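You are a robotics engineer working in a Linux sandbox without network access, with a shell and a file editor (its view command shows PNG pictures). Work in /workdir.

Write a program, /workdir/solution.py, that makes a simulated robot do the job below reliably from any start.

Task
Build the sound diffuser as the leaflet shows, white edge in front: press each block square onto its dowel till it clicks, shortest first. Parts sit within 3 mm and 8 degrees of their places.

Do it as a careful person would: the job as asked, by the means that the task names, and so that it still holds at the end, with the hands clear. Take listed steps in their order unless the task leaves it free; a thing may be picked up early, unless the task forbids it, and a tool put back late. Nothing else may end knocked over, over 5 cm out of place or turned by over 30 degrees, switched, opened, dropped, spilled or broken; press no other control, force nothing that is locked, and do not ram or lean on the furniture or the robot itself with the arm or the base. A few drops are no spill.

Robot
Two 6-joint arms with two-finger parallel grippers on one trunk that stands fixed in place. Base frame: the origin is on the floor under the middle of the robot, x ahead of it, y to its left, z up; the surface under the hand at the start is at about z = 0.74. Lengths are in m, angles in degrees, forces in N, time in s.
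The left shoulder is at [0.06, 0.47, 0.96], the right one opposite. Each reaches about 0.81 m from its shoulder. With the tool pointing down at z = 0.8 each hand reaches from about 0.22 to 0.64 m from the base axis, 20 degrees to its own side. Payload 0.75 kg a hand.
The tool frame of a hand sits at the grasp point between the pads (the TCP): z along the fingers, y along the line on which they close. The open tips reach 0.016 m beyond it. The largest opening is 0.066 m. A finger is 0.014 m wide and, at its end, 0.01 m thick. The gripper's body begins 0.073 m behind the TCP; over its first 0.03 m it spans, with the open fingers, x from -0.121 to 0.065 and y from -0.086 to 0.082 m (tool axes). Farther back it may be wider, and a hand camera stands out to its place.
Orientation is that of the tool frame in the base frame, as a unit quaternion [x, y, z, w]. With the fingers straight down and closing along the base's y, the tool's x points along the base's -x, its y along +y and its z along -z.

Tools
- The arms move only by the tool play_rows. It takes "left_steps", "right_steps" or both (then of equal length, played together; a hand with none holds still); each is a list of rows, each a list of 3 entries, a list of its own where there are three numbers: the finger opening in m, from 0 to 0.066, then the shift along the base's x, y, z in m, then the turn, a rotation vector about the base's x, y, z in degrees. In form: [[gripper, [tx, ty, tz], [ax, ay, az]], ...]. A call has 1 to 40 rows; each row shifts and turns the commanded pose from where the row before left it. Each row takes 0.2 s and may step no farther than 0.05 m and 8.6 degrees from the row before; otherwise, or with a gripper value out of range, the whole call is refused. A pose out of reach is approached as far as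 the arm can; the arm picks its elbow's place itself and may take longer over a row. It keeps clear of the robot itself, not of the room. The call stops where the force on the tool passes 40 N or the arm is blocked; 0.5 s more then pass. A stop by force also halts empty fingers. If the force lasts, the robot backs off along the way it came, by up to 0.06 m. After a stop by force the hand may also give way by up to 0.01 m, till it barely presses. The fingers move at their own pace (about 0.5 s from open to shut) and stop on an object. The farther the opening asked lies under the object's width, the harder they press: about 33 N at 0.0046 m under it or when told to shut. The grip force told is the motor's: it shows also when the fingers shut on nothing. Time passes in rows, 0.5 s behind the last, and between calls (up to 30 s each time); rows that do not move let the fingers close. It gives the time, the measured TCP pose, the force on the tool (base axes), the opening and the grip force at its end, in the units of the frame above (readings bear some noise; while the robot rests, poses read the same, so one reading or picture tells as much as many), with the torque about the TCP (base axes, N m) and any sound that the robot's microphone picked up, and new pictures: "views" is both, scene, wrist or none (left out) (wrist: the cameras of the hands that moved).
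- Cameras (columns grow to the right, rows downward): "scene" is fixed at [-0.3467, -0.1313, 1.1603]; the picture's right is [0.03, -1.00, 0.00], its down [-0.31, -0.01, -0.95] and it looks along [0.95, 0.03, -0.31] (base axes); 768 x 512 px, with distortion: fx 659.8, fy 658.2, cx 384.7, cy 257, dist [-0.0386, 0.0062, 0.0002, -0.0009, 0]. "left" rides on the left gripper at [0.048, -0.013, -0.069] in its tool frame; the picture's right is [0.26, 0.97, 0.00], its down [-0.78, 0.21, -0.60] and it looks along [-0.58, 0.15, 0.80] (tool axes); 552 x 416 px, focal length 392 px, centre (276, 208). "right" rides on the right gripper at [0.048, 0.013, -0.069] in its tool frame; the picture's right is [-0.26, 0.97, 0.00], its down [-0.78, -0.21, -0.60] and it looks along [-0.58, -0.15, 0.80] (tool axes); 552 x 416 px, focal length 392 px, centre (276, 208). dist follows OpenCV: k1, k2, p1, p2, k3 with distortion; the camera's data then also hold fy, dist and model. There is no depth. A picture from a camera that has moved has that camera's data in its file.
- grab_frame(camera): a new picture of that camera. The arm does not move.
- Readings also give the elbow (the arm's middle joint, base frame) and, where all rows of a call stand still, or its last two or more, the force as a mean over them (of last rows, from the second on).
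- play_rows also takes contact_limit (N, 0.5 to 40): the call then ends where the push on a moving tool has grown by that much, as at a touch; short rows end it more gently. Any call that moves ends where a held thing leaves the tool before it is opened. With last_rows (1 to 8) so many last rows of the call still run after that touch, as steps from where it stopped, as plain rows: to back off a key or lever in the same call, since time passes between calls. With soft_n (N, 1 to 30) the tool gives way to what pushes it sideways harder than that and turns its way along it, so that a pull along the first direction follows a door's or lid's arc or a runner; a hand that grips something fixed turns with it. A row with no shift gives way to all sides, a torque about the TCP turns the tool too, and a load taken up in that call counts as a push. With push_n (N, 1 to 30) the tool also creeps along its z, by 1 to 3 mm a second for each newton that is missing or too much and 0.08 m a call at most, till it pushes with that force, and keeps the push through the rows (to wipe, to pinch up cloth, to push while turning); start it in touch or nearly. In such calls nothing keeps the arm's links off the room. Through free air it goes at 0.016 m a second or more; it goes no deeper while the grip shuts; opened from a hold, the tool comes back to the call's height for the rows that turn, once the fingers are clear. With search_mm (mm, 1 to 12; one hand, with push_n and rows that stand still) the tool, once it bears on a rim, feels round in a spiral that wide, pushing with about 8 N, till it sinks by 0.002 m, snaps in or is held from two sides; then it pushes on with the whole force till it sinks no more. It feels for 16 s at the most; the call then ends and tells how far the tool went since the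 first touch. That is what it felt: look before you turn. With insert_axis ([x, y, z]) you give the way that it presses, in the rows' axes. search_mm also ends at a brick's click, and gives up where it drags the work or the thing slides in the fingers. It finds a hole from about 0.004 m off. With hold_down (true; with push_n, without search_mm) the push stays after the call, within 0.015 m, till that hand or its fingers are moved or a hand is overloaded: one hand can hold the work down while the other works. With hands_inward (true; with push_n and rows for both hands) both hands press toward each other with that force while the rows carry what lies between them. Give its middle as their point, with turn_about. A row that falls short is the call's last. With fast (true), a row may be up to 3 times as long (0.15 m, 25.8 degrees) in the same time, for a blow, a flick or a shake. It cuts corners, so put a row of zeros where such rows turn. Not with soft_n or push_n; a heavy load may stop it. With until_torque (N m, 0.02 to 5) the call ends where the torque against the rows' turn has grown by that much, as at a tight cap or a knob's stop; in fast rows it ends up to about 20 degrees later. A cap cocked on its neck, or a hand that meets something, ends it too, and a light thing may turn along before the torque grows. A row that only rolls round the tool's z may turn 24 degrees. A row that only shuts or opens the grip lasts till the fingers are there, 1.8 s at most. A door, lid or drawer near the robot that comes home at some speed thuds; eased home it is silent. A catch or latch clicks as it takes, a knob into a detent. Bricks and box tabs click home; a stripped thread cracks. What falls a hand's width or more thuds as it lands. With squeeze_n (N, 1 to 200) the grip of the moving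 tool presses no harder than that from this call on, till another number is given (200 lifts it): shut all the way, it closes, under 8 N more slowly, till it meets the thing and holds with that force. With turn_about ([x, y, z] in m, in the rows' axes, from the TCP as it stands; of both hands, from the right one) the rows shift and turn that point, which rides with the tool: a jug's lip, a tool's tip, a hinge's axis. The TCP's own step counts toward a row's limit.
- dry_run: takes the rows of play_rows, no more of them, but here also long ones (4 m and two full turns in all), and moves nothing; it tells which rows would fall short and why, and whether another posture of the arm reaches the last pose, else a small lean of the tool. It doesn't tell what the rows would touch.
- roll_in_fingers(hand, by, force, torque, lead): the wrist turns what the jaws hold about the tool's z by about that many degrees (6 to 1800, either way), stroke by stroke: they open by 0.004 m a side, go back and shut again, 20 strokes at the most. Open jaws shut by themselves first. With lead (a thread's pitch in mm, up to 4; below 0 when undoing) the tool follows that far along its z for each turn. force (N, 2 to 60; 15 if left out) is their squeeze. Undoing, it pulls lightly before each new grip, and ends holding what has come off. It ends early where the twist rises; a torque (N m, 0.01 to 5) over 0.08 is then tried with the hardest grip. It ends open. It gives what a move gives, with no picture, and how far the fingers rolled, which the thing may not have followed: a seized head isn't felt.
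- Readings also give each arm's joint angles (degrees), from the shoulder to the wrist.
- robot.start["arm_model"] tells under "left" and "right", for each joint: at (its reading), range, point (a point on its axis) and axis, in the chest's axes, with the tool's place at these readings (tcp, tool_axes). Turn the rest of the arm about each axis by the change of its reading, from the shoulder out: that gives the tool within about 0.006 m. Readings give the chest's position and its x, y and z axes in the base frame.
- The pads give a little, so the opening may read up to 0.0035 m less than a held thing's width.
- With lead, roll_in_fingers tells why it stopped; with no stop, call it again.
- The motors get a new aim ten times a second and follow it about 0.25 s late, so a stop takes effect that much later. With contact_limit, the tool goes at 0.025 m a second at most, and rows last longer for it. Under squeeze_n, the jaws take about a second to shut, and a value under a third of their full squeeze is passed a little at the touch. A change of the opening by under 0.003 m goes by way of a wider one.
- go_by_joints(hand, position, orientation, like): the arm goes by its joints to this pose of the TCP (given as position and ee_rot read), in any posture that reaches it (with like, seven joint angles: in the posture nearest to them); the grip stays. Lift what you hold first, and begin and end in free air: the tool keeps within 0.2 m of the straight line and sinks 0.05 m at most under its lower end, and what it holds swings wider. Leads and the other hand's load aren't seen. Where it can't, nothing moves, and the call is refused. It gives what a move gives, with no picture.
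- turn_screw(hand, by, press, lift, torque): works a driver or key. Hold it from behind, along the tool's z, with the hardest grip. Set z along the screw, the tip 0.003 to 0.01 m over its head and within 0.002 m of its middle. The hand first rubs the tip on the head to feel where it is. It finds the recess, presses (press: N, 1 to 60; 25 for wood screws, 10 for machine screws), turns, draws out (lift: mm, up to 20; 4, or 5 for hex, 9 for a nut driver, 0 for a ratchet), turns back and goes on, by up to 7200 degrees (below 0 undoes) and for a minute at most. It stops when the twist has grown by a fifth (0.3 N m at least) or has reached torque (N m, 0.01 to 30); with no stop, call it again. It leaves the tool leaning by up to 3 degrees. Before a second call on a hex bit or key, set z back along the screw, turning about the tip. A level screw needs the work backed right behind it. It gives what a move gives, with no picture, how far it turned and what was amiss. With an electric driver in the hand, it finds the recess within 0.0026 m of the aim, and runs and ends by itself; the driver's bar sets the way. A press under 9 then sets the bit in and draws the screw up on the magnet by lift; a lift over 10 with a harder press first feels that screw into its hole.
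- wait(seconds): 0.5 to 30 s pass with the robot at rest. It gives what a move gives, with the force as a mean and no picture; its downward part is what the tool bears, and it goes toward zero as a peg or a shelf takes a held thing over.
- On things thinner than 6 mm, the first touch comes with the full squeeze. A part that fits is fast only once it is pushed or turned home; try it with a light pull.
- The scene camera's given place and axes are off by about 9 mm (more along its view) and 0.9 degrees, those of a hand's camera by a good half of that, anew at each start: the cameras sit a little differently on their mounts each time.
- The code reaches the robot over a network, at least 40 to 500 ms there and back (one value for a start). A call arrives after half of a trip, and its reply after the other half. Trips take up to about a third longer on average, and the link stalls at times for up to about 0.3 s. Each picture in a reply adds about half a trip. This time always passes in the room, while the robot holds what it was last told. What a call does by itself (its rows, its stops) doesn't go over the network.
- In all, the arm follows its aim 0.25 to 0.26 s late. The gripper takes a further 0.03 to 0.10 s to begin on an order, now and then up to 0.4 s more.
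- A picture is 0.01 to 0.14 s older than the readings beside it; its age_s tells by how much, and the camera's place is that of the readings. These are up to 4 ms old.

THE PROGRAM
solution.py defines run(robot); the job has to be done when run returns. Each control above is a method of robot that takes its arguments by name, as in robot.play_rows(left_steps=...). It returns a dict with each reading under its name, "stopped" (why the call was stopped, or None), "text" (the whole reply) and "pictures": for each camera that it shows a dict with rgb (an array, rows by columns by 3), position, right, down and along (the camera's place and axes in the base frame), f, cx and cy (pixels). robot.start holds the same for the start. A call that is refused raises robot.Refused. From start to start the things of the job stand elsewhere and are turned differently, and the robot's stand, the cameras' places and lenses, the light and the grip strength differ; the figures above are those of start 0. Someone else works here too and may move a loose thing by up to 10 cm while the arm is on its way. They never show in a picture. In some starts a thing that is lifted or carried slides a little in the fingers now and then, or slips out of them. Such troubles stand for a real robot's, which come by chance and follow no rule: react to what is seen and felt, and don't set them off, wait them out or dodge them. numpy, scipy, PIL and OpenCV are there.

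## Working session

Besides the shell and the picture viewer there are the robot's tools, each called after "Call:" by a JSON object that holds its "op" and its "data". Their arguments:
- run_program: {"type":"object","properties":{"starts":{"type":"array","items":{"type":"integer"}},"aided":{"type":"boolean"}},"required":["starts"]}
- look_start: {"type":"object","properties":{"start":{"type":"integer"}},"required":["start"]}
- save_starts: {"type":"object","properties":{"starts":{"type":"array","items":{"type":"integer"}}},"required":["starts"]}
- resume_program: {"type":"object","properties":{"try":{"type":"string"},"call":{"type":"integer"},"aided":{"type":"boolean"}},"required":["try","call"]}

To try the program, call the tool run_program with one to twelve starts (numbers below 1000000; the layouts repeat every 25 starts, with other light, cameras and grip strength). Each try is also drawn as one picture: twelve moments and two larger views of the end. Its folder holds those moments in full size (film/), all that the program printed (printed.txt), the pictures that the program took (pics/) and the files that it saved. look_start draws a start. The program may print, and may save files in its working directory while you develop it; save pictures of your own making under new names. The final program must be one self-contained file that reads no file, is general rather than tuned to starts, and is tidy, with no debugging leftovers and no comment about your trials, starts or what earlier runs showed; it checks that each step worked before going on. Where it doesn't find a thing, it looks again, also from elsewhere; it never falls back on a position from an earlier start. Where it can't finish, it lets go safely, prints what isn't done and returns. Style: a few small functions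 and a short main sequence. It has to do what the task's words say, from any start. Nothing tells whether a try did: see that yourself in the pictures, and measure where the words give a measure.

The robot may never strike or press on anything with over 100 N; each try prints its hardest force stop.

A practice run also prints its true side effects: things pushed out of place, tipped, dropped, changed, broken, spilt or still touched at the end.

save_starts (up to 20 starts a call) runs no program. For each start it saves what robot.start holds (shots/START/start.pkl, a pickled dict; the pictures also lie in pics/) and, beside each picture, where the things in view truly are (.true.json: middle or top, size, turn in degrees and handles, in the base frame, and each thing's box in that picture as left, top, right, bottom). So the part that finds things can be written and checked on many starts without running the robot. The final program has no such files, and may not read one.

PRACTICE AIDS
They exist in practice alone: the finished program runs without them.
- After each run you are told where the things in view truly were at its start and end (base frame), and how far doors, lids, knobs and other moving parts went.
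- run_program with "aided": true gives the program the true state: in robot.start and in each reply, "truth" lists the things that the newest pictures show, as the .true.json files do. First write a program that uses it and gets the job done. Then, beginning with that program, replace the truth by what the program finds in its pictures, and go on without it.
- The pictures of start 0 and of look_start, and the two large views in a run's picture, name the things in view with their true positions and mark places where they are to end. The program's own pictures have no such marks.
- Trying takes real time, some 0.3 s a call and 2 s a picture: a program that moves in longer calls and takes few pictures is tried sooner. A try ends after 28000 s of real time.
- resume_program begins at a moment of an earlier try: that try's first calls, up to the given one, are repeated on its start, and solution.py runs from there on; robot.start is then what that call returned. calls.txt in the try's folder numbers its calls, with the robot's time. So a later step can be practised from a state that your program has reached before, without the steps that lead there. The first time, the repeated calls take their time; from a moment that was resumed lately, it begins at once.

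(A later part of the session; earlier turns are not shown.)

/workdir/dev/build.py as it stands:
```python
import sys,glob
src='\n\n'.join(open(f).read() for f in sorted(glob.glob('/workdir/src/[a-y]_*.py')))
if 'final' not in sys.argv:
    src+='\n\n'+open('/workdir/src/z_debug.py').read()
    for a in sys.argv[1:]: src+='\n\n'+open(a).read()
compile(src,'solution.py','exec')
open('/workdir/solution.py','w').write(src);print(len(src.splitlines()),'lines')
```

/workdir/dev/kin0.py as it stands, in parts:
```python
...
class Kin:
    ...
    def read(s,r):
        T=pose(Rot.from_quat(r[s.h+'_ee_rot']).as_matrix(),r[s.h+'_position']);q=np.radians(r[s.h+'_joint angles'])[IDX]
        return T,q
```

```bash
cd /workdir; cat src/e_plan.py src/f_work.py
```

```text
# Planning

LEANS = rad(np.arange(0, 61, 4))
DEPTH = 0.018  # of the fingertips below a block's top


def fingertips(height, lean, middle):
    """The hand's pose with its tips at a height, and its fingers crossing the z axis so far above that."""
    rise = 0.0175 * np.cos(lean) + 0.007 * np.sin(lean)
    return hand_pose(((middle - rise) * np.tan(lean), 0, height + rise), 0, lean)


def grasp(kind, lean):
    """The hand's pose in the frame of a block that it holds."""
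    return fingertips(HEIGHT[kind] - DEPTH, lean, DEPTH / 2)


def effort(arm, ground, hand, lift, opening):
    """How awkward it is to bring the hand down to a pose from that far above; endless where it can't be done."""
    if not arm.reaches(hand) or not arm.reaches(raised(hand, lift)):
        return np.inf
    points = apply(hand, hand_points(opening))
    if ground.headroom(points, 0.002) < 0.003:
        return np.inf
    return 0.3 * abs(arm.roll(hand)) + np.clip(1 - ground.headroom(points, 0.008) / 0.006, 0, 1)


def lean_effort(lean):
    return ((lean - rad(15)) / rad(20)) ** 2


def ways_to_take(arm, bench, block):
    """For each lean: the least effort of taking a block, and the block's pose as the hand then faces it."""
    ground = bench.ground(block)
    return [min(((effort(arm, ground, pose @ grasp(block.kind, lean), 0.045, GAPE), pose)
                 for pose in quarters(block.pose)), key=lambda way: way[0]) for lean in LEANS]


def neighbours(bench, cell):
    """The built cells round a cell, each as the way to it in the base's frame and its height."""
    return [(np.array([other[1] - cell[1], cell[0] - other[0], 0]), HEIGHT[PLAN[other]]) for other in bench.built
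            if max(abs(other[0] - cell[0]), abs(other[1] - cell[1])) == 1]


def entry_height(bench, cell):
    return max([DOWEL] + [height for _, height in neighbours(bench, cell)]) + CLEARANCE + 0.004


def ways_to_build(arm, bench, cell):
    """For each lean: the least effort of building a cell, and its seat in the base's frame as the hand faces it."""
    ground, lift = bench.ground(), entry_height(bench, cell)
    return [min(((effort(arm, ground, bench.base @ pose @ grasp(PLAN[cell], lean), lift, AJAR), pose)
                 for pose in quarters(seat(cell))), key=lambda way: way[0]) for lean in LEANS]


def totals(*ways):
    return lean_effort(LEANS) + np.sum([[cost for cost, _ in way] for way in ways], 0)


def plan_direct(bench, cell, building):
    """The builder's best way: its effort, the block, the lean's index and the block's pose."""
    plans = [(np.inf, None, None, None)]
    for block in bench.standing(PLAN[cell]):
        taking = ways_to_take(bench.arms[0], bench, block)
        costs = totals(taking, building) + norm(block.pose[:3, 3] - bench.arms[0].shoulder)
        plans.append((costs.min(), block, costs.argmin(), taking[costs.argmin()][1]))
    return min(plans, key=lambda plan: plan[0])


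def has_room(ground, block):
    corners = block.corners()
    return ground.headroom((corners + corners[:, None]).reshape(-1, 3) / 2 + (0, 0, 0.001), MARGIN + 0.006) > 0


def free_spots(bench):
    ground, marks = bench.ground(), np.linspace(-0.1, 0.1, 7)
    spots = [bench.tray @ level(x, y, TRAY_TOP - TABLE) for x in marks for y in marks]
    return [spot for spot in spots if has_room(ground, Block("short", spot))]


def edge_risk(bench, pose):
    """A block that is let go near the tray's edge may tip over it."""
    return 0.6 * (abs(apply(inv(bench.tray), pose[:3, 3])[:2]) > TRAY_HALF - SIDE).sum()


def plan_move(bench, blocks, onward):
    """The best way for an arm to stand one of these like blocks on a free spot, given each spot's onward effort."""
    plans = [(np.inf, None)]
    spots = [(spot, onward(spot) + edge_risk(bench, spot)) for spot in free_spots(bench)]
    for arm in bench.arms:
        takings = [(block, ways_to_take(arm, bench, block)) for block in blocks]
        takings = [(block, taking) for block, taking in takings if totals(taking).min() < np.inf]
        for spot, further in sorted(spots, key=lambda spot: spot[1]):
            if takings and further < min(plan[0] for plan in plans):
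                putting = ways_to_take(arm, bench, Block(blocks[0].kind, spot))
                for block, taking in takings:
                    costs = totals(taking, putting)
                    best = costs.argmin()
                    move = arm, block, taking[best][1], grasp(block.kind, LEANS[best]), putting[best][1]
                    plans.append((further + costs[best] / 2, move))
    return min(plans, key=lambda plan: plan[0])


def plan_relay(bench, kind, building):
    """The best move that brings a block of this kind to where the builder can take it."""
    def onward(spot):
        return totals(ways_to_take(bench.arms[0], bench, Block(kind, spot)), building).min()

    return plan_move(bench, bench.standing(kind), onward)


def distance_from(wanted, pose):
    """How far a pose is from the nearest wanted one. Distance along a lying block counts less: the hand leans there."""
    return min([norm(apply(inv(other), pose[:3, 3]) * (1, 1, 0.4)) for other in wanted if other is not pose], default=1)


def plan_clearing(bench, block, wanted):
    """A move that takes a block farther away from the wanted poses."""
    def crowding(spot):
        distance = distance_from(wanted, spot)
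        return 0.3 / distance if distance > distance_from(wanted, block.pose) + 0.02 else np.inf

    return plan_move(bench, [block], crowding)[1]


def plan_righting(bench, block):
    """A move that stands a lying block on its hole, or else one that lays it where and how that can be done."""
    posture, ground = lying(block.kind), bench.ground(block)
    holds = [(arm, inv(posture) @ level(along, 0, 0, turn) @ fingertips(SIDE - DEPTH, lean, DEPTH / 2))
             for arm, along, turn, lean in product(bench.arms, {0, min(0.025 - HEIGHT[block.kind] / 2, 0)},
                                                   (0, np.pi), rad([-42, -36, -30, 10, 25, 48, 54, 60]))]

    def efforts(pose):
        return np.array([effort(arm, ground, pose @ hand, 0.045, GAPE) for arm, hand in holds])

    turns = [level(0, 0, 0, turn) for turn in rad(np.arange(0, 360, 30))]
    goals = [spot @ turn for spot in free_spots(bench) for turn in turns]
    taking = efforts(block.pose)
    standing = np.reshape([efforts(goal) + edge_risk(bench, goal) for goal in goals], (-1, len(holds)))
    costs = taking + standing
    if goals and costs.min() == np.inf:
        goals = [goal @ posture for goal in goals if has_room(ground, Block(block.kind, goal @ posture))]
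        laying = np.reshape([efforts(goal) + edge_risk(bench, goal) for goal in goals], (-1, len(holds)))
        costs = taking + laying + (laying + standing.min(0)).min(1, keepdims=True)
    if costs.min(initial=np.inf) < np.inf:
        goal, hold = np.unravel_index(costs.argmin(), costs.shape)
        return holds[hold][0], block, block.pose, holds[hold][1], goals[goal]


def plan_return(arm, bench):
    """Where to put the held block back: where it came from, or on a free spot near by."""
    ground = bench.ground()
    if has_room(ground, Block(arm.load, raised(bench.vacated, 0.015))):
        return bench.vacated
    return min([pose for spot in free_spots(bench) for pose in quarters(spot)] + [bench.vacated], key=lambda spot: (
        effort(arm, ground, spot @ inv(arm.held), 0.045, GAPE) + 10 * (spot is bench.vacated)))


def plan_tamping(arm, bench, top):
    """The least effort of pressing on a block's top with shut fingers: the spot pressed, and the hand's pose to it."""
    ground, plans = bench.ground(), []
    for x, y, turn, lean in product((0, -0.011, 0.011), (0, -0.011, 0.011), rad(np.arange(0, 360, 45)), LEANS[::2]):
        spot, hand = top @ level(x, y, 0, turn), fingertips(0, lean, 0.007 * np.sin(lean))
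        cost = effort(arm, ground, raised(spot @ hand, 0.006), 0.03, 0)
        plans.append((cost + 0.2 * lean_effort(lean) + 20 * np.hypot(x, y), spot, hand))
    return min(plans, key=lambda plan: plan[0])


def plan_drawing(arm, bench):
    """The least effort of gripping a free dowel near the white edge, and the hand's pose for it."""
    ground, plans = bench.ground(), [(np.inf, None)]
    for cell, lean in product({(3, 2), (3, 1), (2, 2)} - bench.built, LEANS):
        hand = bench.base @ quarters(seat(cell))[1] @ fingertips(0.004, lean, 0.005)
        cost = effort(arm, ground, raised(hand, 0.004), 0.03, NARROW)
        plans.append((cost + lean_effort(lean) + 3 * (cell != (3, 2)), hand))
    return min(plans, key=lambda plan: plan[0])


def remoteness(bench, cell):
    return norm(((bench.base @ seat(cell))[:3, 3] - bench.arms[0].shoulder)[:2])


def farthest_cell(bench):
    return max(set(PLAN) - bench.built, key=lambda cell: remoteness(bench, cell))


def overreach(bench):
    """How far the base's open cells lie beyond the builder's easy reach."""
    return remoteness(bench, farthest_cell(bench)) - 0.7


def next_cell(bench):
    """Shortest first, and of those the farthest, so that the hand doesn't lean over what is built."""
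    return min(set(PLAN) - bench.built, key=lambda cell: (HEIGHT[PLAN[cell]], -remoteness(bench, cell)))
# Working

STEP = 0.006
PATIENCE = 7  # mishaps in a row


def close_on(arm, goal, width):
    """Comes down to a pose and grips a thing of that width."""
    for height in (DEPTH + 0.006, DEPTH / 2, 0):
        arm.follow([raised(goal, height)], pace=0.01)
        arm.expect_free()
    offset = untwist(inv(goal) @ arm.tool()) * (1, 0, 1, 0, 1, 0)
    if norm(offset[:3]) > 0.012:
        raise Mishap(f"the {arm.side} arm fell short")
    arm.set_grip(0)
    if abs(arm.reading("gripper_width") - width + 0.001) > 0.004:
        raise Mishap("the fingers missed")
    return offset


def pick(arm, bench, block, pose, hand):
    """Takes a block, with the hand placed like that to the given one of its poses."""
    block.pose = pose
    sight_block(arm, bench, block, block.pose @ hand)
    arm.grip = GAPE
    arm.travel(raised(block.pose @ hand, DEPTH + CLEARANCE), bench.ground())
    offset = close_on(arm, block.pose @ hand, SIDE)
    arm.load, arm.held = block.kind, inv(hand @ twist(offset))
    bench.blocks.remove(block)
    bench.vacated, bench.alarmed = block.pose, False


def hover(arm, bench, goal, height):
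    """Brings the held block over its goal, however it has come to sit in the fingers."""
    arm.travel(raised(goal, height) @ inv(arm.held), bench.ground(), views="wrist")
    planned = arm.held
    sight_load(arm, bench)
    if norm(gap(arm.held, planned)[:3]) > 0.004:
        arm.follow([raised(goal, height + lift) @ inv(arm.held) for lift in (0.01, 0)], pace=0.01, rest=1)


def lower(arm, goal, ledges, firm):
    """Lowers what is held by steps till it clicks or bears on something.

    Each ledge is a height at which it may catch, and how far aside to aim in order to pass it.
    """
    waits, since = Counter(), len(arm.sounds)
    outward = level(0, 0, 0, arm.azimuth(arm.tool()))[:3, :3]
    while True:
        block, height = arm.tool() @ arm.held, arm.height_over(goal)
        ledge = max((top for top in ledges if top < height + 0.001), default=-1)
        limit = firm if height < 0.006 else 0.0045 if height < ledge + 0.0015 else 0.012
        if arm.ahead > limit or height < -0.015 or arm.clicked(since):
            return
        way = gap(level(*ledges.get(ledge, (0, 0, 0))) @ raised(goal, height), block)
        forth, sideways, _ = way[:3] @ outward
        step = STEP
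        if height < ledge + 0.008 and abs(sideways) > 0.0013 and waits[ledge] < 3:
            waits[ledge], step, forth = waits[ledge] + 1, 0, 0
        way = np.r_[outward @ (0.55 * forth, 0.85 * sideways, -step), 0.5 * way[3:] * (step > 0)]
        arm.push(moved(block, way) @ inv(arm.held))


def back_off(arm, goal):
    arm.follow([raised(goal, arm.height_over(goal) + 0.011) @ inv(arm.held)], pace=0.008)


def release(arm, opening=AJAR + 0.006):
    """Opens the fingers under a light push, which keeps the block down, and draws them up."""
    arm.ease(0.005)
    arm.load = None
    arm.set_grip(opening)
    arm.follow([raised(arm.tool(), DEPTH + 0.015)], pace=0.012)
    arm.grip = OPEN


def put_down(arm, bench, spot):
    try:
        hover(arm, bench, spot, CLEARANCE)
        lower(arm, spot, {}, 0.004)
        if arm.height_over(spot) > 0.012:
            raise Mishap("the spot is taken")
    except Mishap:
        bench.blocks.append(Block("long", spot))
        raise
    bench.blocks.append(Block(arm.load, level(*gap(arm.tool() @ arm.held, spot)[:2], 0) @ spot))
    release(arm)


def press_home(arm, bench, cell, facing):
    """Presses the held block onto its dowel till it clicks. Where it catches, it is lifted and lowered anew."""
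    goal, ledges = bench.base @ facing, {}
    for way, top in neighbours(bench, cell):
        ledges[top] = ledges.get(top, 0) - 0.001 * bench.base[:3, :3] @ way / norm(way) ** 3
    ledges[DOWEL] = level(0, 0, 0, arm.azimuth(goal @ inv(arm.held)))[:3, 0] * -0.0007
    hover(arm, bench, goal, entry_height(bench, cell))
    check_base(arm, bench)
    for attempt in range(6):
        since = len(arm.sounds)
        lower(arm, goal, ledges, 0.02)
        if arm.height_over(goal) > 0.003:
            sight_load(arm, bench, 0.0025)
        if not arm.clicked(since):
            check_base(arm, bench)
            if arm.height_over(goal) < -0.012:
                break
            if arm.height_over(goal) < DOWEL + (0.002 if attempt % 3 == 2 else -0.0008):
                arm.ease(0)
                arm.play([np.zeros(6)] * 6, push_n=14, search_mm=2.5, insert_axis=[0, 0, -1])
        if arm.clicked(since) and arm.height_over(goal) < 0.006:
            bench.built.add(cell)
            return
        back_off(arm, goal)
    raise Mishap(f"a {PLAN[cell]} block doesn't click")


def mend(arm, bench):
    """Presses on the built blocks, the nearest to the pop first, till what came loose has clicked again."""
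    suspects = sorted(bench.built, key=lambda cell: norm(((bench.base @ seat(cell))[:3, 3] - arm.popped_at)[:2]))
    sight_base(arm, bench, suspects[0], rad(15))
    for cell in suspects:
        if bench.unfastened() > bench.unmended:
            cost, spot, hand = plan_tamping(arm, bench, bench.base @ raised(seat(cell), HEIGHT[PLAN[cell]]))
            if cost < np.inf:
                arm.grip, arm.held = 0, inv(hand)
                arm.travel(raised(spot, CLEARANCE) @ hand, bench.ground())
                lower(arm, spot, {}, 0.008)
                back_off(arm, spot)
    arm.grip, bench.unmended = OPEN, bench.unfastened()


def move_block(bench, arm, block, pose, hand, spot):
    pick(arm, bench, block, pose, hand)
    put_down(arm, bench, spot)


def make_room(bench, wanted, reach):
    """Stands up a wanted block that lies, or takes away the nearest block within reach of the wanted poses.

    Where neither can be done, the base is to be drawn nearer.
    """
    def distance(block):
        fallen = block.lies() and any(block.pose is pose for pose in wanted)
        return 0 if fallen else distance_from(wanted, block.pose)

    for block in sorted([block for block in bench.blocks if distance(block) < reach], key=distance):
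        if block.lies():
            find_hole(bench, block)
        move = plan_righting(bench, block) if block.lies() else plan_clearing(bench, block, wanted)
        if move:
            return move_block(bench, *move)
    bench.allowance = 0.01
    raise Mishap(f"no {PLAN[next_cell(bench)]} block can be brought to its dowel")


def draw_base(arm, bench, excess):
    """Slides the base nearer by a free dowel, so that its far corner comes within reach."""
    if sight_base(arm, bench, (3, 2), rad(20)):
        return
    cost, hand = plan_drawing(arm, bench)
    room = apply(inv(bench.tray), bench.base[:3, 3])[1] + TRAY_HALF
    if cost < np.inf and room > 0.01:
        arm.grip = NARROW
        arm.travel(raised(hand, DEPTH + CLEARANCE), bench.ground())
        close_on(arm, hand, 0.008)
        way = -bench.tray[:3, 1] * min(max(min(excess, 0.04), excess - 0.035), room)
        bench.base = level(*way) @ bench.base
        arm.follow([level(*share * way) @ hand for share in np.linspace(0.2, 1, 5)], pace=0.006)
        release(arm, NARROW)
        sight_base(arm, bench, (3, 2), rad(20))
        if totals(ways_to_build(arm, bench, farthest_cell(bench))).min() == np.inf:
            return
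    bench.allowance = max(bench.allowance, overreach(bench) + 0.015)


def build_next(bench):
    """Builds the next cell, or does what has to come first: draws the base near, makes room or passes a block over."""
    arm, cell = bench.arms[0], next_cell(bench)
    if overreach(bench) > bench.allowance:
        return draw_base(arm, bench, overreach(bench))
    kind, building = PLAN[cell], ways_to_build(arm, bench, cell)
    if totals(building).min() == np.inf:
        return make_room(bench, [bench.base @ seat(cell)], 0.1)
    cost, block, lean, pose = plan_direct(bench, cell, building)
    if cost > totals(building).min() + 3:
        relay_cost, relay = plan_relay(bench, kind, building)
        if relay_cost + 3.5 < cost:
            return move_block(bench, *relay)
    if block is None:
        return make_room(bench, [other.pose for other in bench.blocks if other.kind == kind], 0.18)
    facing = building[lean][1]
    if not sight_base(arm, bench, cell, LEANS[lean], facing):
        pick(arm, bench, block, pose, grasp(kind, LEANS[lean]))
        press_home(arm, bench, cell, facing)
        release(arm)


def set_up(bench):
    """Finds and measures whatever isn't known."""
    if bench.base is None:
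        find_base(bench)
    builder, helper = bench.arms
    if not builder.calibrated:
        bearing = heading(bench.base) + np.pi / 2
        bench.base = calibrate(builder, bench, base_parts(bench.built), bench.base, bearing, 0.2)
        bench.leaflet = placed(LEAFLET_SLOPE, bench.base)
    elif not bench.surveyed:
        sight_base(builder, bench, (2, 1), 0)
    if not bench.surveyed:
        survey(bench)
    if not helper.calibrated:
        blocks, bearing = placed(bench.loose(), inv(bench.tray)), bearing_to(helper, bench.tray[:3, 3])
        helper.displace(gap(bench.tray, calibrate(helper, bench, blocks, bench.tray, bearing, 0.001))[:3] * (1, 1, 0))


def let_go(bench):
    """Stands a held block on a free spot, and draws the hands up and open."""
    for arm in bench.arms:
        if arm not in bench.parked:
            if arm.load:
                arm.follow([raised(arm.tool(), 0.02)], pace=0.008)
                put_down(arm, bench, plan_return(arm, bench))
            arm.set_grip(min(arm.reading("gripper_width") + 0.012, OPEN))
            arm.follow([raised(arm.tool(), 0.05)], pace=0.012)
            arm.grip = OPEN


def work_on(bench, afresh):
    """Builds all that is left, and looks the work over. After a mishap it begins by letting go and looking anew."""
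    if afresh:
        let_go(bench)
        bench.surveyed = False
    for _ in range(5 * len(PLAN)):
        set_up(bench)
        if bench.unfastened() > bench.unmended:
            mend(bench.arms[0], bench)
        if bench.built == set(PLAN):
            return sight_base(bench.arms[0], bench, (2, 1), 0)
        build_next(bench)
    raise Mishap("the work doesn't get on")


def succeeds(step, *arguments):
    try:
        step(*arguments)
    except Mishap as mishap:
        print("Trouble:", mishap)
        return False
    return True


def report(bench):
    for row, column in sorted(set(PLAN) - bench.built):
        print(f"Not done: the {PLAN[row, column]} block in row {row + 1} from the back, column {column + 1}.")
    if bench.unfastened() > 0:
        print(f"Not done: {bench.unfastened()} of the blocks came loose and didn't click again.")
    print(f"{len(bench.built)} of {len(PLAN)} blocks are pressed on.")


def run(robot):
    bench, mishaps = Bench(robot), Counter()
    while not succeeds(work_on, bench, bool(mishaps)):
        mishaps[len(bench.built)] += 1
        if mishaps[len(bench.built)] > PATIENCE:
            succeeds(let_go, bench)
            break
    for arm in bench.arms:
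        succeeds(bench.park, arm)
    report(bench)
```

```bash
cd /workdir; cat src/z_debug.py dev/x_topple.py dev/x_drop.py dev/lg.sh dev/ed.py
```

```text
# ---- debugging footer (never in the final file)
import pickle as _pk, time as _tm, traceback as _tb, sys as _sys
np.set_printoptions(precision=1, suppress=True, linewidth=200)
_L = dict(calls=[], events=[], stack=[], n=0, t=0, truth=[], pics=0, bench=None)
_out = open("log.txt", "w", buffering=1)
def _say(*a):
    print(f"[{len(_L['calls'])} t={_L['t']:.0f}]", "  " * len(_L["stack"]), *a, file=_out)
def _P(p): return f"({p[0,3]*1000:.1f} {p[1,3]*1000:.1f} {p[2,3]*1000:.1f} y{np.degrees(heading(p)):.1f} t{np.degrees(np.arccos(min(1,p[2,2]))):.1f})"
def _true(name, near=None):
    T = [t for t in _L["truth"] if name in t["name"]]
    if near is not None: T.sort(key=lambda t: norm(np.array(t["centre"]) - near))
    return T[0] if T else None
_play = Arm.play
def _logged(self, steps, **o):
    r0 = self.reply
    try:
        _play(self, steps, **o)
    finally:
        r = self.reply
        if r is not r0:
            _L["t"] = r["t"]; _L["truth"] = r.get("truth") or _L["truth"]
            if isinstance(_L["truth"], dict): _L["truth"] = _L["truth"]["things"]
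            _L["calls"].append(dict(side=self.side, stack=list(_L["stack"]), tool=self.tool(), held=self.held, load=self.load, angles=self.angles, errors=self.errors, rows=len(steps), steps=np.array(steps), lag=self.lag, o=o, truth=r.get("truth"),
                                    force=self.reading("ft_force"), torque=self.reading("torque"), width=self.reading("gripper_width"), heard=r.get("heard"), t=r["t"], text=r["text"] if "search_mm" in o or r["stopped"] else None))
            if r.get("heard") or r["stopped"]: _say("HEARD", r.get("heard"), "STOPPED", r["stopped"])
            if "search_mm" in o: _say("SEARCH", [l for l in r["text"].splitlines() if not l.startswith(("left_", "right_", "chest", "truth", "t:"))][:4])
            if _L["stack"] and _L["stack"][-1] in ("lower", "back_off") and "mend" in _L["stack"]:
                _say(f"tip {(self.tool() @ self.held)[:3, 3] * 1000} F {np.array(self.reading('ft_force'))}")
            if self.load and _L["stack"] and _L["stack"][-1] in ("lower", "press_home", "put_down", "back_off") and _L.get("goal") is not None:
                blk = self.tool() @ self.held; e = untwist(inv(_L["goal"]) @ blk); s = ""
                mid = apply(blk, (0, 0, HEIGHT[self.load] / 2)); t = _true(self.load + " block", mid); b = _true("base")
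                if t: s += f" true-est {(np.array(t['centre']) - mid) @ _L['goal'][:3,:3] * 1000} tilt {t['tilt']}"
                if t and b and _L.get("facing") is not None:
                    g = level(*b["centre"][:2], TABLE, rad(b["yaw"])) @ _L["facing"]
                    s += f" TRUE mid {apply(inv(g), t['centre']) * 1000 - (0, 0, HEIGHT[self.load] * 500)} yaw {np.degrees(wrapped(rad(t['yaw']) - heading(g), np.pi/2)):.0f}"
                _say(f"est {e[:3]*1000} {np.degrees(e[3:])} F {np.array(self.reading('ft_force')) @ _L['goal'][:3,:3]}{s}")
Arm.play = _logged
_view = Arm.view
def _viewed(self):
    v = _view(self); _L["view"] = v; _L["pics"] += 1; b = _L["bench"]
    cv2.imwrite(f"v{_L['pics']:03d}.png", v.rgb[:, :, ::-1])
    _L["events"].append(dict(n=_L["pics"], call=len(_L["calls"]), side=self.side, stack=list(_L["stack"]), pose=v.pose, tool=self.tool(), angles=self.angles, shift=self.shift, leaflet=b.leaflet and b.leaflet[0][1], mount=self.mount, errors=self.errors, f=v.f, centre=v.centre, width=self.reading("gripper_width"), load=self.load, held=self.held, truth=_L["truth"],
                             base=b.base, built=set(b.built), tray=b.tray, blocks=[(k.kind, k.pose) for k in b.blocks]))
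    _say("picture", _L["pics"], self.side)
    return v
Arm.view = _viewed
_binit = Bench.__init__
def _bi(self, robot): _L["bench"] = self; _binit(self, robot)
Bench.__init__ = _bi
def _wrap(name, before=None, after=None, quiet=False):
    f = globals().get(name)
    if f is None: return
    def g(*a, **k):
        if not quiet: _say(name, before(*a, **k) if before else "")
        _L["stack"].append(name)
        try: r = f(*a, **k)
        except Mishap as m:
            if not getattr(m, "told", 0): _say("MISHAP", m); m.told = 1
            raise
        finally: _L["stack"].pop()
        if after:
            s = after(r, *a, **k)
            if s: _say(" ->", s)
        return r
    globals()[name] = g
def _terr(name, p, h):
    mid = apply(p, (0, 0, h)); t = _true(name, mid)
    return f" true-est {(np.array(t['centre']) - mid) * 1000} yaw {np.degrees(wrapped(rad(t['yaw']) - heading(p), np.pi/2)):.1f} tilt {t['tilt']}" if t else ""
def _fitted(r, *a, **k):
    if _L["stack"] and _L["stack"][-1] in ("calibrate", "sight_base", "sight_load", "find_tray", "find_base", "inspect"): return f"fit q {r.quality:.2f} n {r.count} {_P(r.pose)}"
_wrap("fit", after=_fitted, quiet=True); _wrap("locate", after=_fitted, quiet=True)
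_wrap("find_base")
_wrap("calibrate", lambda arm, *a: arm.side, lambda r, arm, *a: f"{_P(r)} errors {np.degrees(arm.errors[:6])}{_terr('base', r, .021) if arm.side == 'right' else ''}")
_wrap("survey", after=lambda r, b, *a: f"missing {dict(b.missing())} tray {None if b.tray is None else _P(b.tray)}\n" + "        " + " ".join(k.kind + "(%.0f %.0f %.0f)" % tuple(k.footprint()[:3, 3] * 1000) + ("" if is_level(k.pose) else "TILT%.0f" % np.degrees(np.arccos(k.pose[2, 2]))) for k in b.blocks))
_cal = Arm.calibrate
def _calibrated(self, sightings, target, swing):
    r = _cal(self, sightings, target, swing)
    if len(sightings) > 4: _say("residuals", np.array([norm(gap(self.tool(at) @ seen.pose, r)[:3]) for at, seen in sightings]) * 1000)
    return r
Arm.calibrate = _calibrated
_wrap("sight_base", after=lambda r, arm, b, *a: _P(b.base) + _terr("base", b.base, .021))
_wrap("sight_block", after=lambda r, arm, b, k, *a: _P(k.pose) + _terr(k.kind + " block", k.pose, HEIGHT[k.kind] / 2))
def _sl(arm, *a): _L["held0"] = arm.held; return ""
_wrap("sight_load", _sl, lambda r, arm, *a: (lambda e: f"held changed {e[:3]*1000} {np.degrees(e[3:])}")(untwist(inv(_L["held0"]) @ arm.held)))
_wrap("pick", lambda arm, b, k, pose, hand, *a: f"{arm.side} {k.kind} {_P(pose)} lean {-np.degrees(np.arcsin((pose @ hand)[2, 0])):.0f} roll {np.degrees(arm.roll(pose @ hand)):.0f}")
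def _ph(arm, b, cell, facing, *a): _L["goal"], _L["facing"] = b.base @ facing, facing; return f"{cell} {PLAN[cell]}"
_wrap("press_home", _ph)
def _pd(arm, b, spot, *a): _L["goal"], _L["facing"] = spot, None; return _P(spot)
_wrap("put_down", _pd)
for _n in ("lower", "release", "close_on", "move_block", "let_go", "mend", "back_off", "draw_base", "make_room", "find_hole", "plan_clearing"): _wrap(_n)
_wrap("plan_righting", after=lambda r, *a: "none" if r is None else f"{r[0].side} goal {_P(r[4])} lean {-np.degrees(np.arcsin((r[4] @ r[3])[2, 0])):.0f} roll {np.degrees(r[0].roll(r[4] @ r[3])):.0f}")
_wrap("shows_hole", after=lambda r, v, end: f"{r} " + str([np.median(v.colours(apply(end, ring(q, 0))), 0) for q in (0.001, 0.002, 0.003, 0.008)]))
_run = run
def run(robot):
    try: _run(robot)
    except BaseException: _tb.print_exc(file=_out); print(_tb.format_exc()[-600:])
    finally:
        _say("END cpu", round(_tm.process_time()))
        _pk.dump(dict(calls=_L["calls"], events=_L["events"]), open("log.pkl", "wb"))
# ---- test footer: lays blocks down on purpose
_rng = np.random.default_rng(int(_tm.time() * 1000) % 100000); _toppled = set()
def topple(bench, kind):
    posture = lying(kind); plans = []
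    for block in bench.standing(kind):
        ground = bench.ground(block)
        goals = [s @ level(0, 0, 0, _rng.uniform(0, 7)) @ posture for s in free_spots(bench) for _ in range(6)]
        _rng.shuffle(goals)
        for goal in goals[:60]:
            if not has_room(ground, Block(kind, goal)): continue
            for arm, turn, lean in product(bench.arms, (0, np.pi), rad([-42, -36, -30, 48, 54, 60])):
                hand = inv(posture) @ level(min(0.025 - HEIGHT[kind] / 2, 0), 0, 0, turn) @ fingertips(SIDE - DEPTH, lean, DEPTH / 2)
                if effort(arm, ground, goal @ hand, 0.045, GAPE) < 1:
                    for pose in quarters(block.pose):
                        if effort(arm, ground, pose @ hand, 0.045, GAPE) < 1:
                            _say("TOPPLE", kind); move_block(bench, arm, block, pose, hand, goal); return True
    return False
_build_next = build_next
def build_next(bench):
    kind = PLAN[next_cell(bench)]
    left = sum(b.kind == kind for b in bench.blocks)
    if kind not in _toppled and left <= _LEFT and not any(b.lies() for b in bench.blocks) and topple(bench, kind):
        _toppled.add(kind); bench.surveyed = False; return
    _build_next(bench)
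import os; _LEFT = 3 if int(os.getcwd().split("start")[-1]) in (5, 6, 9, 12) else -1
# ---- test footer: lets blocks go in mid-lift, to see how they land and how they are recovered
import os; _S = int(os.getcwd().split("start")[-1]); _rng = np.random.default_rng(_S + 1000); _dropped = set(); _arm_next = [None]
_pk0, _play0 = pick, Arm.play
def pick(arm, bench, block, pose, hand):
    _pk0(arm, bench, block, pose, hand)
    n = len(bench.built)
    if n not in _dropped and is_level(block.pose) and _rng.random() < {"short": .25, "low": .35, "tall": .6, "long": .6}[block.kind]:
        _dropped.add(n); _arm_next[0] = arm
def _play1(self, steps, **o):
    if _arm_next[0] is not self: return _play0(self, steps, **o)
    _arm_next[0] = None; k = int(_rng.integers(6, 9)); steps = list(steps)[:k + 2]
    rows = [[0 if i < k - 1 else 0.05, s[:3].tolist(), np.degrees(s[3:]).tolist()] for i, s in enumerate(steps)] + [[0.05, [0] * 3, [0] * 3]] * 2
    self.robot.play_rows(**{f"{self.side}_steps": rows}); _say("DROP", self.load, k)
    self.lag = np.zeros(6); self.grip = 0.05; _play0(self, [np.zeros(6)], views="wrist")
Arm.play = _play1
_sv0 = survey
def survey(bench):
    _sv0(bench)
    _say("TRUTH", [(t["name"][:5], [int(1000 * x) for x in t["centre"]], t["tilt"]) for t in _L["truth"] if t.get("tilt", 0) > 3 and "block" in t["name"]])
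_run1 = run
def run(robot):
    import io, contextlib
    with contextlib.redirect_stdout(io.StringIO()) as f: _run1(robot)
    print(f.getvalue().splitlines()[-1]); _say(f.getvalue())
awk -F'[][ ]' -v a=$2 -v b=$3 '$2>=a && $2<=b' /workdir/runs/$1/log.txt | sed 's/true-est \[[^]]*\] //; s/  */ /g; s/ t=[0-9]*//; s/SEARCH.*first touch/SEARCH/' | grep -v "picture\|\] lower\|\] sight_\|\] close_on" | cut -c1-${4:-130}
def sub(path, old, new, count=1):
    s=open(path).read(); assert s.count(old)>=1, (path, old); assert count!=1 or s.count(old)==1,(path,old,s.count(old)); open(path,'w').write(s.replace(old,new))
def between(path, a, b, new):
    s=open(path).read(); i=s.index(a); j=s.index(b,i) if b else len(s); open(path,'w').write(s[:i]+new+s[j:])
A,B,C,D,E,F=['/workdir/src/'+n for n in ('a_shapes.py','b_vision.py','c_arm.py','d_bench.py','e_plan.py','f_work.py')]
Z='/workdir/src/z_debug.py'
```

```bash
cd /workdir; python dev/build.py final; awk 'length>120{print FILENAME": "FNR": "length}' solution.py; python -m pyflakes solution.py 2>&1 | head; python - <<'E'
import ast,re,collections
s=open('solution.py').read(); t=ast.parse(s)
names=[]
for n in ast.walk(t):
    if isinstance(n,(ast.FunctionDef,ast.ClassDef)): names.append(n.name)
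for n in t.body:
    if isinstance(n,ast.Assign):
        for x in ast.walk(n.targets[0]):
            if isinstance(x,ast.Name): names.append(x.id)
for n in names:
    if len(re.findall(r'\b'+n+r'\b',s))<2: print('unused',n)
for n in ast.walk(t):
    if isinstance(n,ast.FunctionDef):
        body=ast.unparse(n)
        for a in n.args.args:
            if len(re.findall(r'\b'+a.arg+r'\b',body))<2 and a.arg!='self': print('arg unused',n.name,a.arg)
        if n.end_lineno-n.lineno>24: print('long',n.name,n.end_lineno-n.lineno+1)
attrs=collections.Counter(re.findall(r'\.(\w+)',s))
print([a for a in set(re.findall(r'self\.(\w+)',s)) if attrs[a]<2])
E
python dev/build.py dev/x_topple.py; ls shots/3 shots/3/pics; cat shots/3/pics/*scene*.true.json | head -c 1500
```

```text
1429 lines
solution.py: 611: 123
solution.py: 820: 121
python3.13: No module named pyflakes
unused run
long fit 26
arg unused outline eye
arg unused hides eye
[]
1557 lines
shots/3:
pics
start.pkl

shots/3/pics:
000_left.json
000_left.png
000_left.true.json
000_right.json
000_right.png
000_right.true.json
000_scene.json
000_scene.png
000_scene.true.json
{"time_s": 0.0, "things": [{"name": "diffuser base", "centre": [0.588, -0.136, 0.761], "size": [0.18, 0.18, 0.042], "yaw": -51.0, "tilt": 0, "foot_top_z": [0.74, 0.782], "box": [365, 265, 523, 422]}, {"name": "low block", "centre": [0.35, 0.149, 0.774], "size": [0.038, 0.038, 0.05], "yaw": -46.0, "tilt": 0, "foot_top_z": [0.749, 0.799], "box": [249, 193, 284, 232]}, {"name": "short block", "centre": [0.301, 0.101, 0.761], "size": [0.038, 0.038, 0.025], "yaw": -46.0, "tilt": 0, "foot_top_z": [0.749, 0.774], "box": [247, 234, 261, 252]}, {"name": "tall block", "centre": [0.4, 0.197, 0.786], "size": [0.038, 0.038, 0.075], "yaw": -46.0, "tilt": 0, "foot_top_z":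 [0.749, 0.824], "box": [270, 155, 307, 202]}, {"name": "short block", "centre": [0.349, 0.051, 0.761], "size": [0.038, 0.038, 0.025], "yaw": -46.0, "tilt": 0, "foot_top_z": [0.749, 0.774], "box": [272, 276, 284, 283]}, {"name": "long block", "centre": [0.449, 0.245, 0.799], "size": [0.038, 0.038, 0.1], "yaw": -46.0, "tilt": 0, "foot_top_z": [0.749, 0.849], "box": [292, 117, 327, 172]}, {"name": "low block", "centre": [0.398, 0.099, 0.774], "size": [0.038, 0.038, 0.05], "yaw": -46.0, "tilt": 0, "foot_top_z": [0.749, 0.799], "box": [282, 212, 316, 237]}, {"name": "long block", "centre": [0.497, 0.195, 0.799], "size": [0.038, 0.038, 0.1], "yaw": -46.0, "tilt": 0, "foot_top_z": [0.749, 0.849], "box": [325, 135, 360, 190]}, {"name": "short block", "centre": [0.397, 0.002, 0.761], "size": [0.038, 0.038, 0.025], "yaw": -46.0, "ti
```

Call:
{"op": "run_program", "data": {"starts": [5,9,12]}}

```text
start 5: the program ran to its end; ended at 3011 s after 1267 calls; force stops 0; side effects: none; picture: runs/025_start5/film.png
truly, at the start (base frame, m): diffuser base middle [0.549, -0.02, 0.761], turned -41.0 degrees; low block middle [0.302, 0.236, 0.774], turned -45.0 degrees; short block middle [0.253, 0.187, 0.761], turned -45.0 degrees; tall block middle [0.351, 0.285, 0.786], turned -45.0 degrees; short block middle [0.302, 0.139, 0.761], turned -45.0 degrees; long block middle [0.4, 0.334, 0.799], turned -45.0 degrees; low block middle [0.351, 0.187, 0.774], turned -45.0 degrees; long block middle [0.448, 0.285, 0.799], turned -45.0 degrees; short block middle [0.351, 0.09, 0.761], turned -45.0 degrees; tall block middle [0.4, 0.236, 0.786], turned -45.0 degrees; long block middle [0.497, 0.236, 0.799], turned -45.0 degrees; tall block middle [0.448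, 0.187, 0.786], turned -45.0 degrees; tall block middle [0.497, 0.139, 0.786], turned -45.0 degrees; low block middle [0.4, 0.139, 0.774], turned -45.0 degrees; short block middle [0.4, 0.041, 0.761], turned -45.0 degrees; low block middle [0.448, 0.09, 0.774], turned -45.0 degrees
truly, at the end (base frame, m): diffuser base middle [0.526, -0.043, 0.761], turned -44.0 degrees; low block middle [0.527, -0.071, 0.793], turned -134.0 degrees; short block middle [0.47, -0.072, 0.781], turned 46.0 degrees; tall block middle [0.499, -0.1, 0.806], turned 45.0 degrees; short block middle [0.528, -0.128, 0.781], turned -45.0 degrees; long block middle [0.47, -0.015, 0.818], turned -44.0 degrees; low block middle [0.442, -0.044, 0.793], turned 45.0 degrees; long block middle [0.556, -0.099, 0.818], turned -45.0 degrees; short block middle [0.497, 0.013, 0.781], turned -44.0 degrees; tall block middle [0.583, -0.07, 0.806], turned -134.0 degrees; long block middle [0.555, -0.042, 0.818], turned -45.0 degrees; tall block middle [0.526, -0.015, 0.806], turned -134.0 degrees; tall block middle [0.525, 0.042, 0.806], turned -44.0 degrees; low block middle [0.554, 0.014, 0.793], turned -44.0 degrees; short block middle [0.583, -0.014, 0.781], turned -44.0 degrees; low block middle [0.611, -0.042, 0.793], turned -45.0 degrees
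Trouble: a short block is not where it was
Trouble: a low block is not where it was
Trouble: a low block is not where it was
Trouble: the base has been moved
Trouble: the block is not in the fingers
Trouble: the block is not in the fingers
Trouble: the block is not in the fingers
Trouble: a block seems to have been moved
Not done: 1 of the blocks came loose and didn't click again.
15 of 15 blocks are pressed on.

start 9: the program ran to its end; ended at 1984 s after 733 calls; force stops 0; side effects: none; picture: runs/025_start9/film.png
truly, at the start (base frame, m): diffuser base middle [0.591, -0.201, 0.761], turned -44.0 degrees; low block middle [0.337, 0.059, 0.774], turned -45.0 degrees; short block middle [0.288, 0.011, 0.761], turned -45.0 degrees; tall block middle [0.386, 0.108, 0.786], turned -45.0 degrees; short block middle [0.337, -0.038, 0.761], turned -45.0 degrees; long block middle [0.435, 0.157, 0.799], turned -45.0 degrees; low block middle [0.386, 0.011, 0.774], turned -45.0 degrees; long block middle [0.484, 0.108, 0.799], turned -45.0 degrees; short block middle [0.386, -0.087, 0.761], turned -45.0 degrees; tall block middle [0.435, 0.059, 0.786], turned -45.0 degrees; long block middle [0.532, 0.059, 0.799], turned -45.0 degrees; tall block middle [0.484, 0.011, 0.786], turned -45.0 degrees; tall block middle [0.532, -0.038, 0.786], turned -45.0 degrees; low block middle [0.435, -0.038, 0.774], turned -45.0 degrees; short block middle [0.435, -0.136, 0.761], turned -45.0 degrees; low block middle [0.484, -0.087, 0.774], turned -45.0 degrees
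truly, at the end (base frame, m): diffuser base middle [0.591, -0.202, 0.761], turned -44.0 degrees; low block middle [0.507, -0.203, 0.793], turned -44.0 degrees; short block middle [0.562, -0.146, 0.781], turned -44.0 degrees; tall block middle [0.564, -0.259, 0.806], turned -44.0 degrees; short block middle [0.535, -0.231, 0.781], turned -134.0 degrees; long block middle [0.365, -0.013, 0.768], turned 45.0 degrees; low block middle [0.592, -0.23, 0.793], turned -44.0 degrees; long block middle [0.621, -0.258, 0.818], turned -44.0 degrees; short block middle [0.593, -0.287, 0.781], turned -134.0 degrees; tall block middle [0.591, -0.174, 0.806], turned -44.0 degrees; long block middle [0.62, -0.201, 0.818], turned -45.0 degrees; tall block middle [0.649, -0.229, 0.806], turned -44.0 degrees; tall block middle [0.59, -0.117, 0.806], turned -44.0 degrees; low block middle [0.619, -0.145, 0.793], turned -44.0 degrees; low block middle [0.676, -0.2, 0.793], turned -44.0 degrees
Trouble: a short block is not where it was
Trouble: the block is not in the fingers
Trouble: a long block is not where it was
Trouble: a long block is not where it was
Trouble: a long block is not where it was
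Trouble: a long block is not where it was
Trouble: a long block is not where it was
Trouble: a long block is not where it was
Trouble: a long block is not where it was
Not done: the long block in row 3 from the back, column 1.
14 of 15 blocks are pressed on.

start 12: the program ran to its end; ended at 1225 s after 329 calls; force stops 0; side effects: none; picture: runs/025_start12/film.png
truly, at the start (base frame, m): diffuser base middle [0.546, -0.076, 0.761], turned -48.0 degrees; low block middle [0.337, 0.201, 0.774], turned -45.0 degrees; short block middle [0.289, 0.152, 0.761], turned -45.0 degrees; tall block middle [0.386, 0.25, 0.786], turned -45.0 degrees; short block middle [0.337, 0.103, 0.761], turned -45.0 degrees; long block middle [0.435, 0.298, 0.799], turned -45.0 degrees; low block middle [0.386, 0.152, 0.774], turned -45.0 degrees; long block middle [0.484, 0.25, 0.799], turned -45.0 degrees; short block middle [0.386, 0.054, 0.761], turned -45.0 degrees; tall block middle [0.435, 0.201, 0.786], turned -45.0 degrees; long block middle [0.532, 0.201, 0.799], turned -45.0 degrees; tall block middle [0.484, 0.152, 0.786], turned -45.0 degrees; tall block middle [0.532, 0.103, 0.786], turned -45.0 degrees; low block middle [0.435, 0.103, 0.774], turned -45.0 degrees; short block middle [0.435, 0.006, 0.761], turned -45.0 degrees; low block middle [0.484, 0.054, 0.774], turned -45.0 degrees
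truly, at the end (base frame, m): diffuser base middle [0.546, -0.076, 0.761], turned -49.0 degrees; low block middle [0.337, 0.201, 0.774], turned -45.0 degrees; short block middle [0.604, -0.051, 0.781], turned -49.0 degrees; tall block middle [0.386, 0.25, 0.786], turned -45.0 degrees; short block middle [0.291, 0.158, 0.768], turned 156.0 degrees; long block middle [0.435, 0.298, 0.799], turned -45.0 degrees; low block middle [0.386, 0.152, 0.774], turned -45.0 degrees; long block middle [0.484, 0.25, 0.799], turned -45.0 degrees; short block middle [0.541, -0.16, 0.781], turned -48.0 degrees; tall block middle [0.435, 0.201, 0.786], turned -45.0 degrees; long block middle [0.532, 0.201, 0.799], turned -45.0 degrees; tall block middle [0.484, 0.152, 0.786], turned -45.0 degrees; tall block middle [0.532, 0.103, 0.786], turned -45.0 degrees; low block middle [0.435, 0.103, 0.774], turned -45.0 degrees; short block middle [0.521, -0.017, 0.781], turned -48.0 degrees; low block middle [0.484, 0.054, 0.774], turned -45.0 degrees
Trouble: the left arm fell short
Trouble: the left arm fell short
Trouble: the left arm fell short
Trouble: the left arm fell short
Trouble: the left arm fell short
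Trouble: the left arm fell short
Trouble: the left arm fell short
Trouble: the left arm fell short
Not done: the tall block in row 1 from the back, column 1.
Not done: the low block in row 1 from the back, column 2.
Not done: the low block in row 1 from the back, column 4.
Not done: the tall block in row 2 from the back, column 2.
Not done: the long block in row 2 from the back, column 3.
Not done: the tall block in row 2 from the back, column 4.
Not done: the long block in row 3 from the back, column 1.
Not done: the low block in row 3 from the back, column 3.
Not done: the long block in row 3 from the back, column 4.
Not done: the low block in row 4 from the back, column 1.
Not done: the short block in row 4 from the back, column 2.
Not done: the tall block in row 4 from the back, column 3.
3 of 15 blocks are pressed on.
```

```bash
cd /workdir; for s in 5 9 12; do echo == $s; grep -n "MISHAP\|TOPPLE\|pop\|mend\|make_room\|-> .*goal\|shows_hole\|find_hole" runs/025_start$s/log.txt | cut -c1-150 | sed 's/  */ /g' | head -60; done
```

```text
== 5
170:[151 t=363] TOPPLE short
177:[157 t=381] MISHAP a short block is not where it was
324:[283 t=656] TOPPLE low
370:[321 t=777] MISHAP a low block is not where it was
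392:[335 t=844] MISHAP a low block is not where it was
460:[394 t=1007] make_room 
461:[394 t=1007] find_hole 
463:[396 t=1013] shows_hole 
466:[396 t=1013] -> left goal (412.7 123.9 749.0 y165.9 t0.0) lean 54 roll 42
666:[567 t=1358] TOPPLE tall
775:[656 t=1595] MISHAP the base has been moved
777:[657 t=1597] HEARD pop STOPPED None
807:[678 t=1652] mend 
907:[777 t=1827] MISHAP the block is not in the fingers
1027:[875 t=2050] make_room 
1028:[875 t=2050] find_hole 
1030:[879 t=2063] shows_hole 
1033:[879 t=2063] -> left goal (435.9 147.9 749.0 y165.9 t0.0) lean 54 roll 37
1070:[915 t=2144] MISHAP the block is not in the fingers
1083:[923 t=2181] make_room 
1084:[923 t=2181] find_hole 
1086:[927 t=2212] shows_hole 
1089:[927 t=2212] -> left goal (471.9 158.2 768.0 y15.9 t90.0) lean 10 roll 59
1114:[953 t=2265] make_room 
1115:[953 t=2265] find_hole 
1117:[956 t=2271] shows_hole 
1120:[956 t=2271] -> left goal (340.8 193.5 749.0 y-44.1 t0.0) lean -42 roll -1
1130:[970 t=2305] MISHAP the block is not in the fingers
1143:[978 t=2342] make_room 
1144:[978 t=2342] find_hole 
1146:[982 t=2385] shows_hole 
1149:[982 t=2385] -> left goal (340.8 193.5 749.0 y-44.1 t0.0) lean -42 roll -1
1256:[1079 t=2577] TOPPLE long
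1261:[1080 t=2581] MISHAP a block seems to have been moved
1272:[1086 t=2604] TOPPLE long
1422:[1203 t=2865] make_room 
1423:[1203 t=2865] find_hole 
1425:[1205 t=2874] shows_hole 
1428:[1205 t=2874] -> left goal (363.3 264.6 749.0 y-44.1 t0.0) lean -42 roll -8
== 9
81:[58 t=185] MISHAP a short block is not where it was
122:[93 t=269] make_room 
324:[272 t=587] TOPPLE low
359:[302 t=675] make_room 
360:[302 t=675] find_hole 
362:[305 t=702] shows_hole 
365:[305 t=702] -> left goal (337.8 7.1 749.0 y-135.3 t0.0) lean -36 roll -63
533:[453 t=974] TOPPLE tall
569:[481 t=1055] make_room 
570:[481 t=1055] find_hole 
572:[484 t=1094] shows_hole 
575:[484 t=1094] -> left goal (337.8 7.1 749.0 y-135.3 t0.0) lean -36 roll -63
722:[614 t=1322] TOPPLE long
732:[623 t=1348] MISHAP the block is not in the fingers
745:[630 t=1378] make_room 
746:[630 t=1378] find_hole 
748:[632 t=1407] shows_hole 
751:[632 t=1407] -> left goal (396.5 -52.1 768.0 y-45.3 t90.0) lean 10 roll 14
771:[647 t=1449] make_room 
772:[647 t=1449] find_hole 
774:[648 t=1453] shows_hole 
777:[648 t=1453] -> right goal (408.9 77.5 749.0 y-105.3 t0.0) lean 60 roll 24
784:[652 t=1476] MISHAP a long block is not where it was
797:[659 t=1508] make_room 
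798:[659 t=1508] find_hole 
800:[661 t=1536] shows_hole 
803:[661 t=1536] -> right goal (408.9 77.5 749.0 y-105.3 t0.0) lean 60 roll 24
810:[665 t=1560] MISHAP a long block is not where it was
823:[672 t=1593] make_room 
824:[672 t=1593] find_hole 
826:[674 t=1623] shows_hole 
829:[674 t=1623] -> right goal (408.9 77.5 749.0 y-105.3 t0.0) lean 60 roll 24
836:[678 t=1646] MISHAP a long block is not where it was
849:[685 t=1679] make_room 
850:[685 t=1679] find_hole 
852:[687 t=1702] shows_hole 
855:[687 t=1702] -> right goal (408.9 77.5 749.0 y-105.3 t0.0) lean 60 roll 24
862:[691 t=1727] MISHAP a long block is not where it was
875:[698 t=1761] make_room 
876:[698 t=1761] find_hole 
878:[700 t=1788] shows_hole 
881:[700 t=1788] -> right goal (408.9 77.5 749.0 y-105.3 t0.0) lean 60 roll 24
888:[704 t=1813] MISHAP a long block is not where it was
901:[711 t=1846] make_room 
902:[711 t=1846] find_hole 
904:[713 t=1870] shows_hole 
907:[713 t=1870] -> right goal (408.9 77.5 749.0 y-105.3 t0.0) lean 60 roll 24
914:[717 t=1894] MISHAP a long block is not where it was
927:[724 t=1926] make_room 
928:[724 t=1926] find_hole 
930:[726 t=1952] shows_hole 
933:[726 t=1952] -> right goal (408.9 77.5 749.0 y-105.3 t0.0) lean 60 roll 24
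940:[730 t=1974] MISHAP a long block is not where it was
== 12
71:[48 t=158] TOPPLE short
168:[142 t=390] make_room 
169:[142 t=390] find_hole 
171:[146 t=402] shows_hole 
174:[146 t=402] -> left goal (343.6 104.3 749.0 y-74.4 t0.0) lean -30 roll -18
182:[158 t=433] MISHAP the left arm fell short
195:[166 t=483] make_room 
196:[166 t=483] find_hole 
198:[170 t=514] shows_hole 
201:[170 t=514] -> left goal (343.6 104.3 749.0 y-74.4 t0.0) lean -30 roll -18
209:[182 t=545] MISHAP the left arm fell short
222:[190 t=592] make_room 
223:[190 t=592] find_hole 
225:[194 t=624] shows_hole 
228:[194 t=624] -> left goal (343.6 104.3 749.0 y-74.4 t0.0) lean -30 roll -18
236:[206 t=656] MISHAP the left arm fell short
249:[214 t=703] make_room 
250:[214 t=703] find_hole 
252:[218 t=735] shows_hole 
255:[218 t=735] -> left goal (343.6 104.3 749.0 y-74.4 t0.0) lean -30 roll -18
263:[230 t=767] MISHAP the left arm fell short
276:[238 t=816] make_room 
277:[238 t=816] find_hole 
279:[242 t=851] shows_hole 
282:[242 t=851] -> left goal (343.6 104.3 749.0 y-74.4 t0.0) lean -30 roll -18
290:[254 t=882] MISHAP the left arm fell short
303:[262 t=930] make_room 
304:[262 t=930] find_hole 
306:[266 t=962] shows_hole 
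309:[266 t=962] -> left goal (343.6 104.3 749.0 y-74.4 t0.0) lean -30 roll -18
317:[278 t=994] MISHAP the left arm fell short
330:[286 t=1042] make_room 
331:[286 t=1042] find_hole 
333:[290 t=1075] shows_hole 
336:[290 t=1075] -> left goal (343.6 104.3 749.0 y-74.4 t0.0) lean -30 roll -18
344:[302 t=1107] MISHAP the left arm fell short
357:[310 t=1155] make_room 
358:[310 t=1155] find_hole 
360:[314 t=1185] shows_hole 
363:[314 t=1185] -> left goal (343.6 104.3 749.0 y-74.4 t0.0) lean -30 roll -18
371:[326 t=1216] MISHAP the left arm fell short
```

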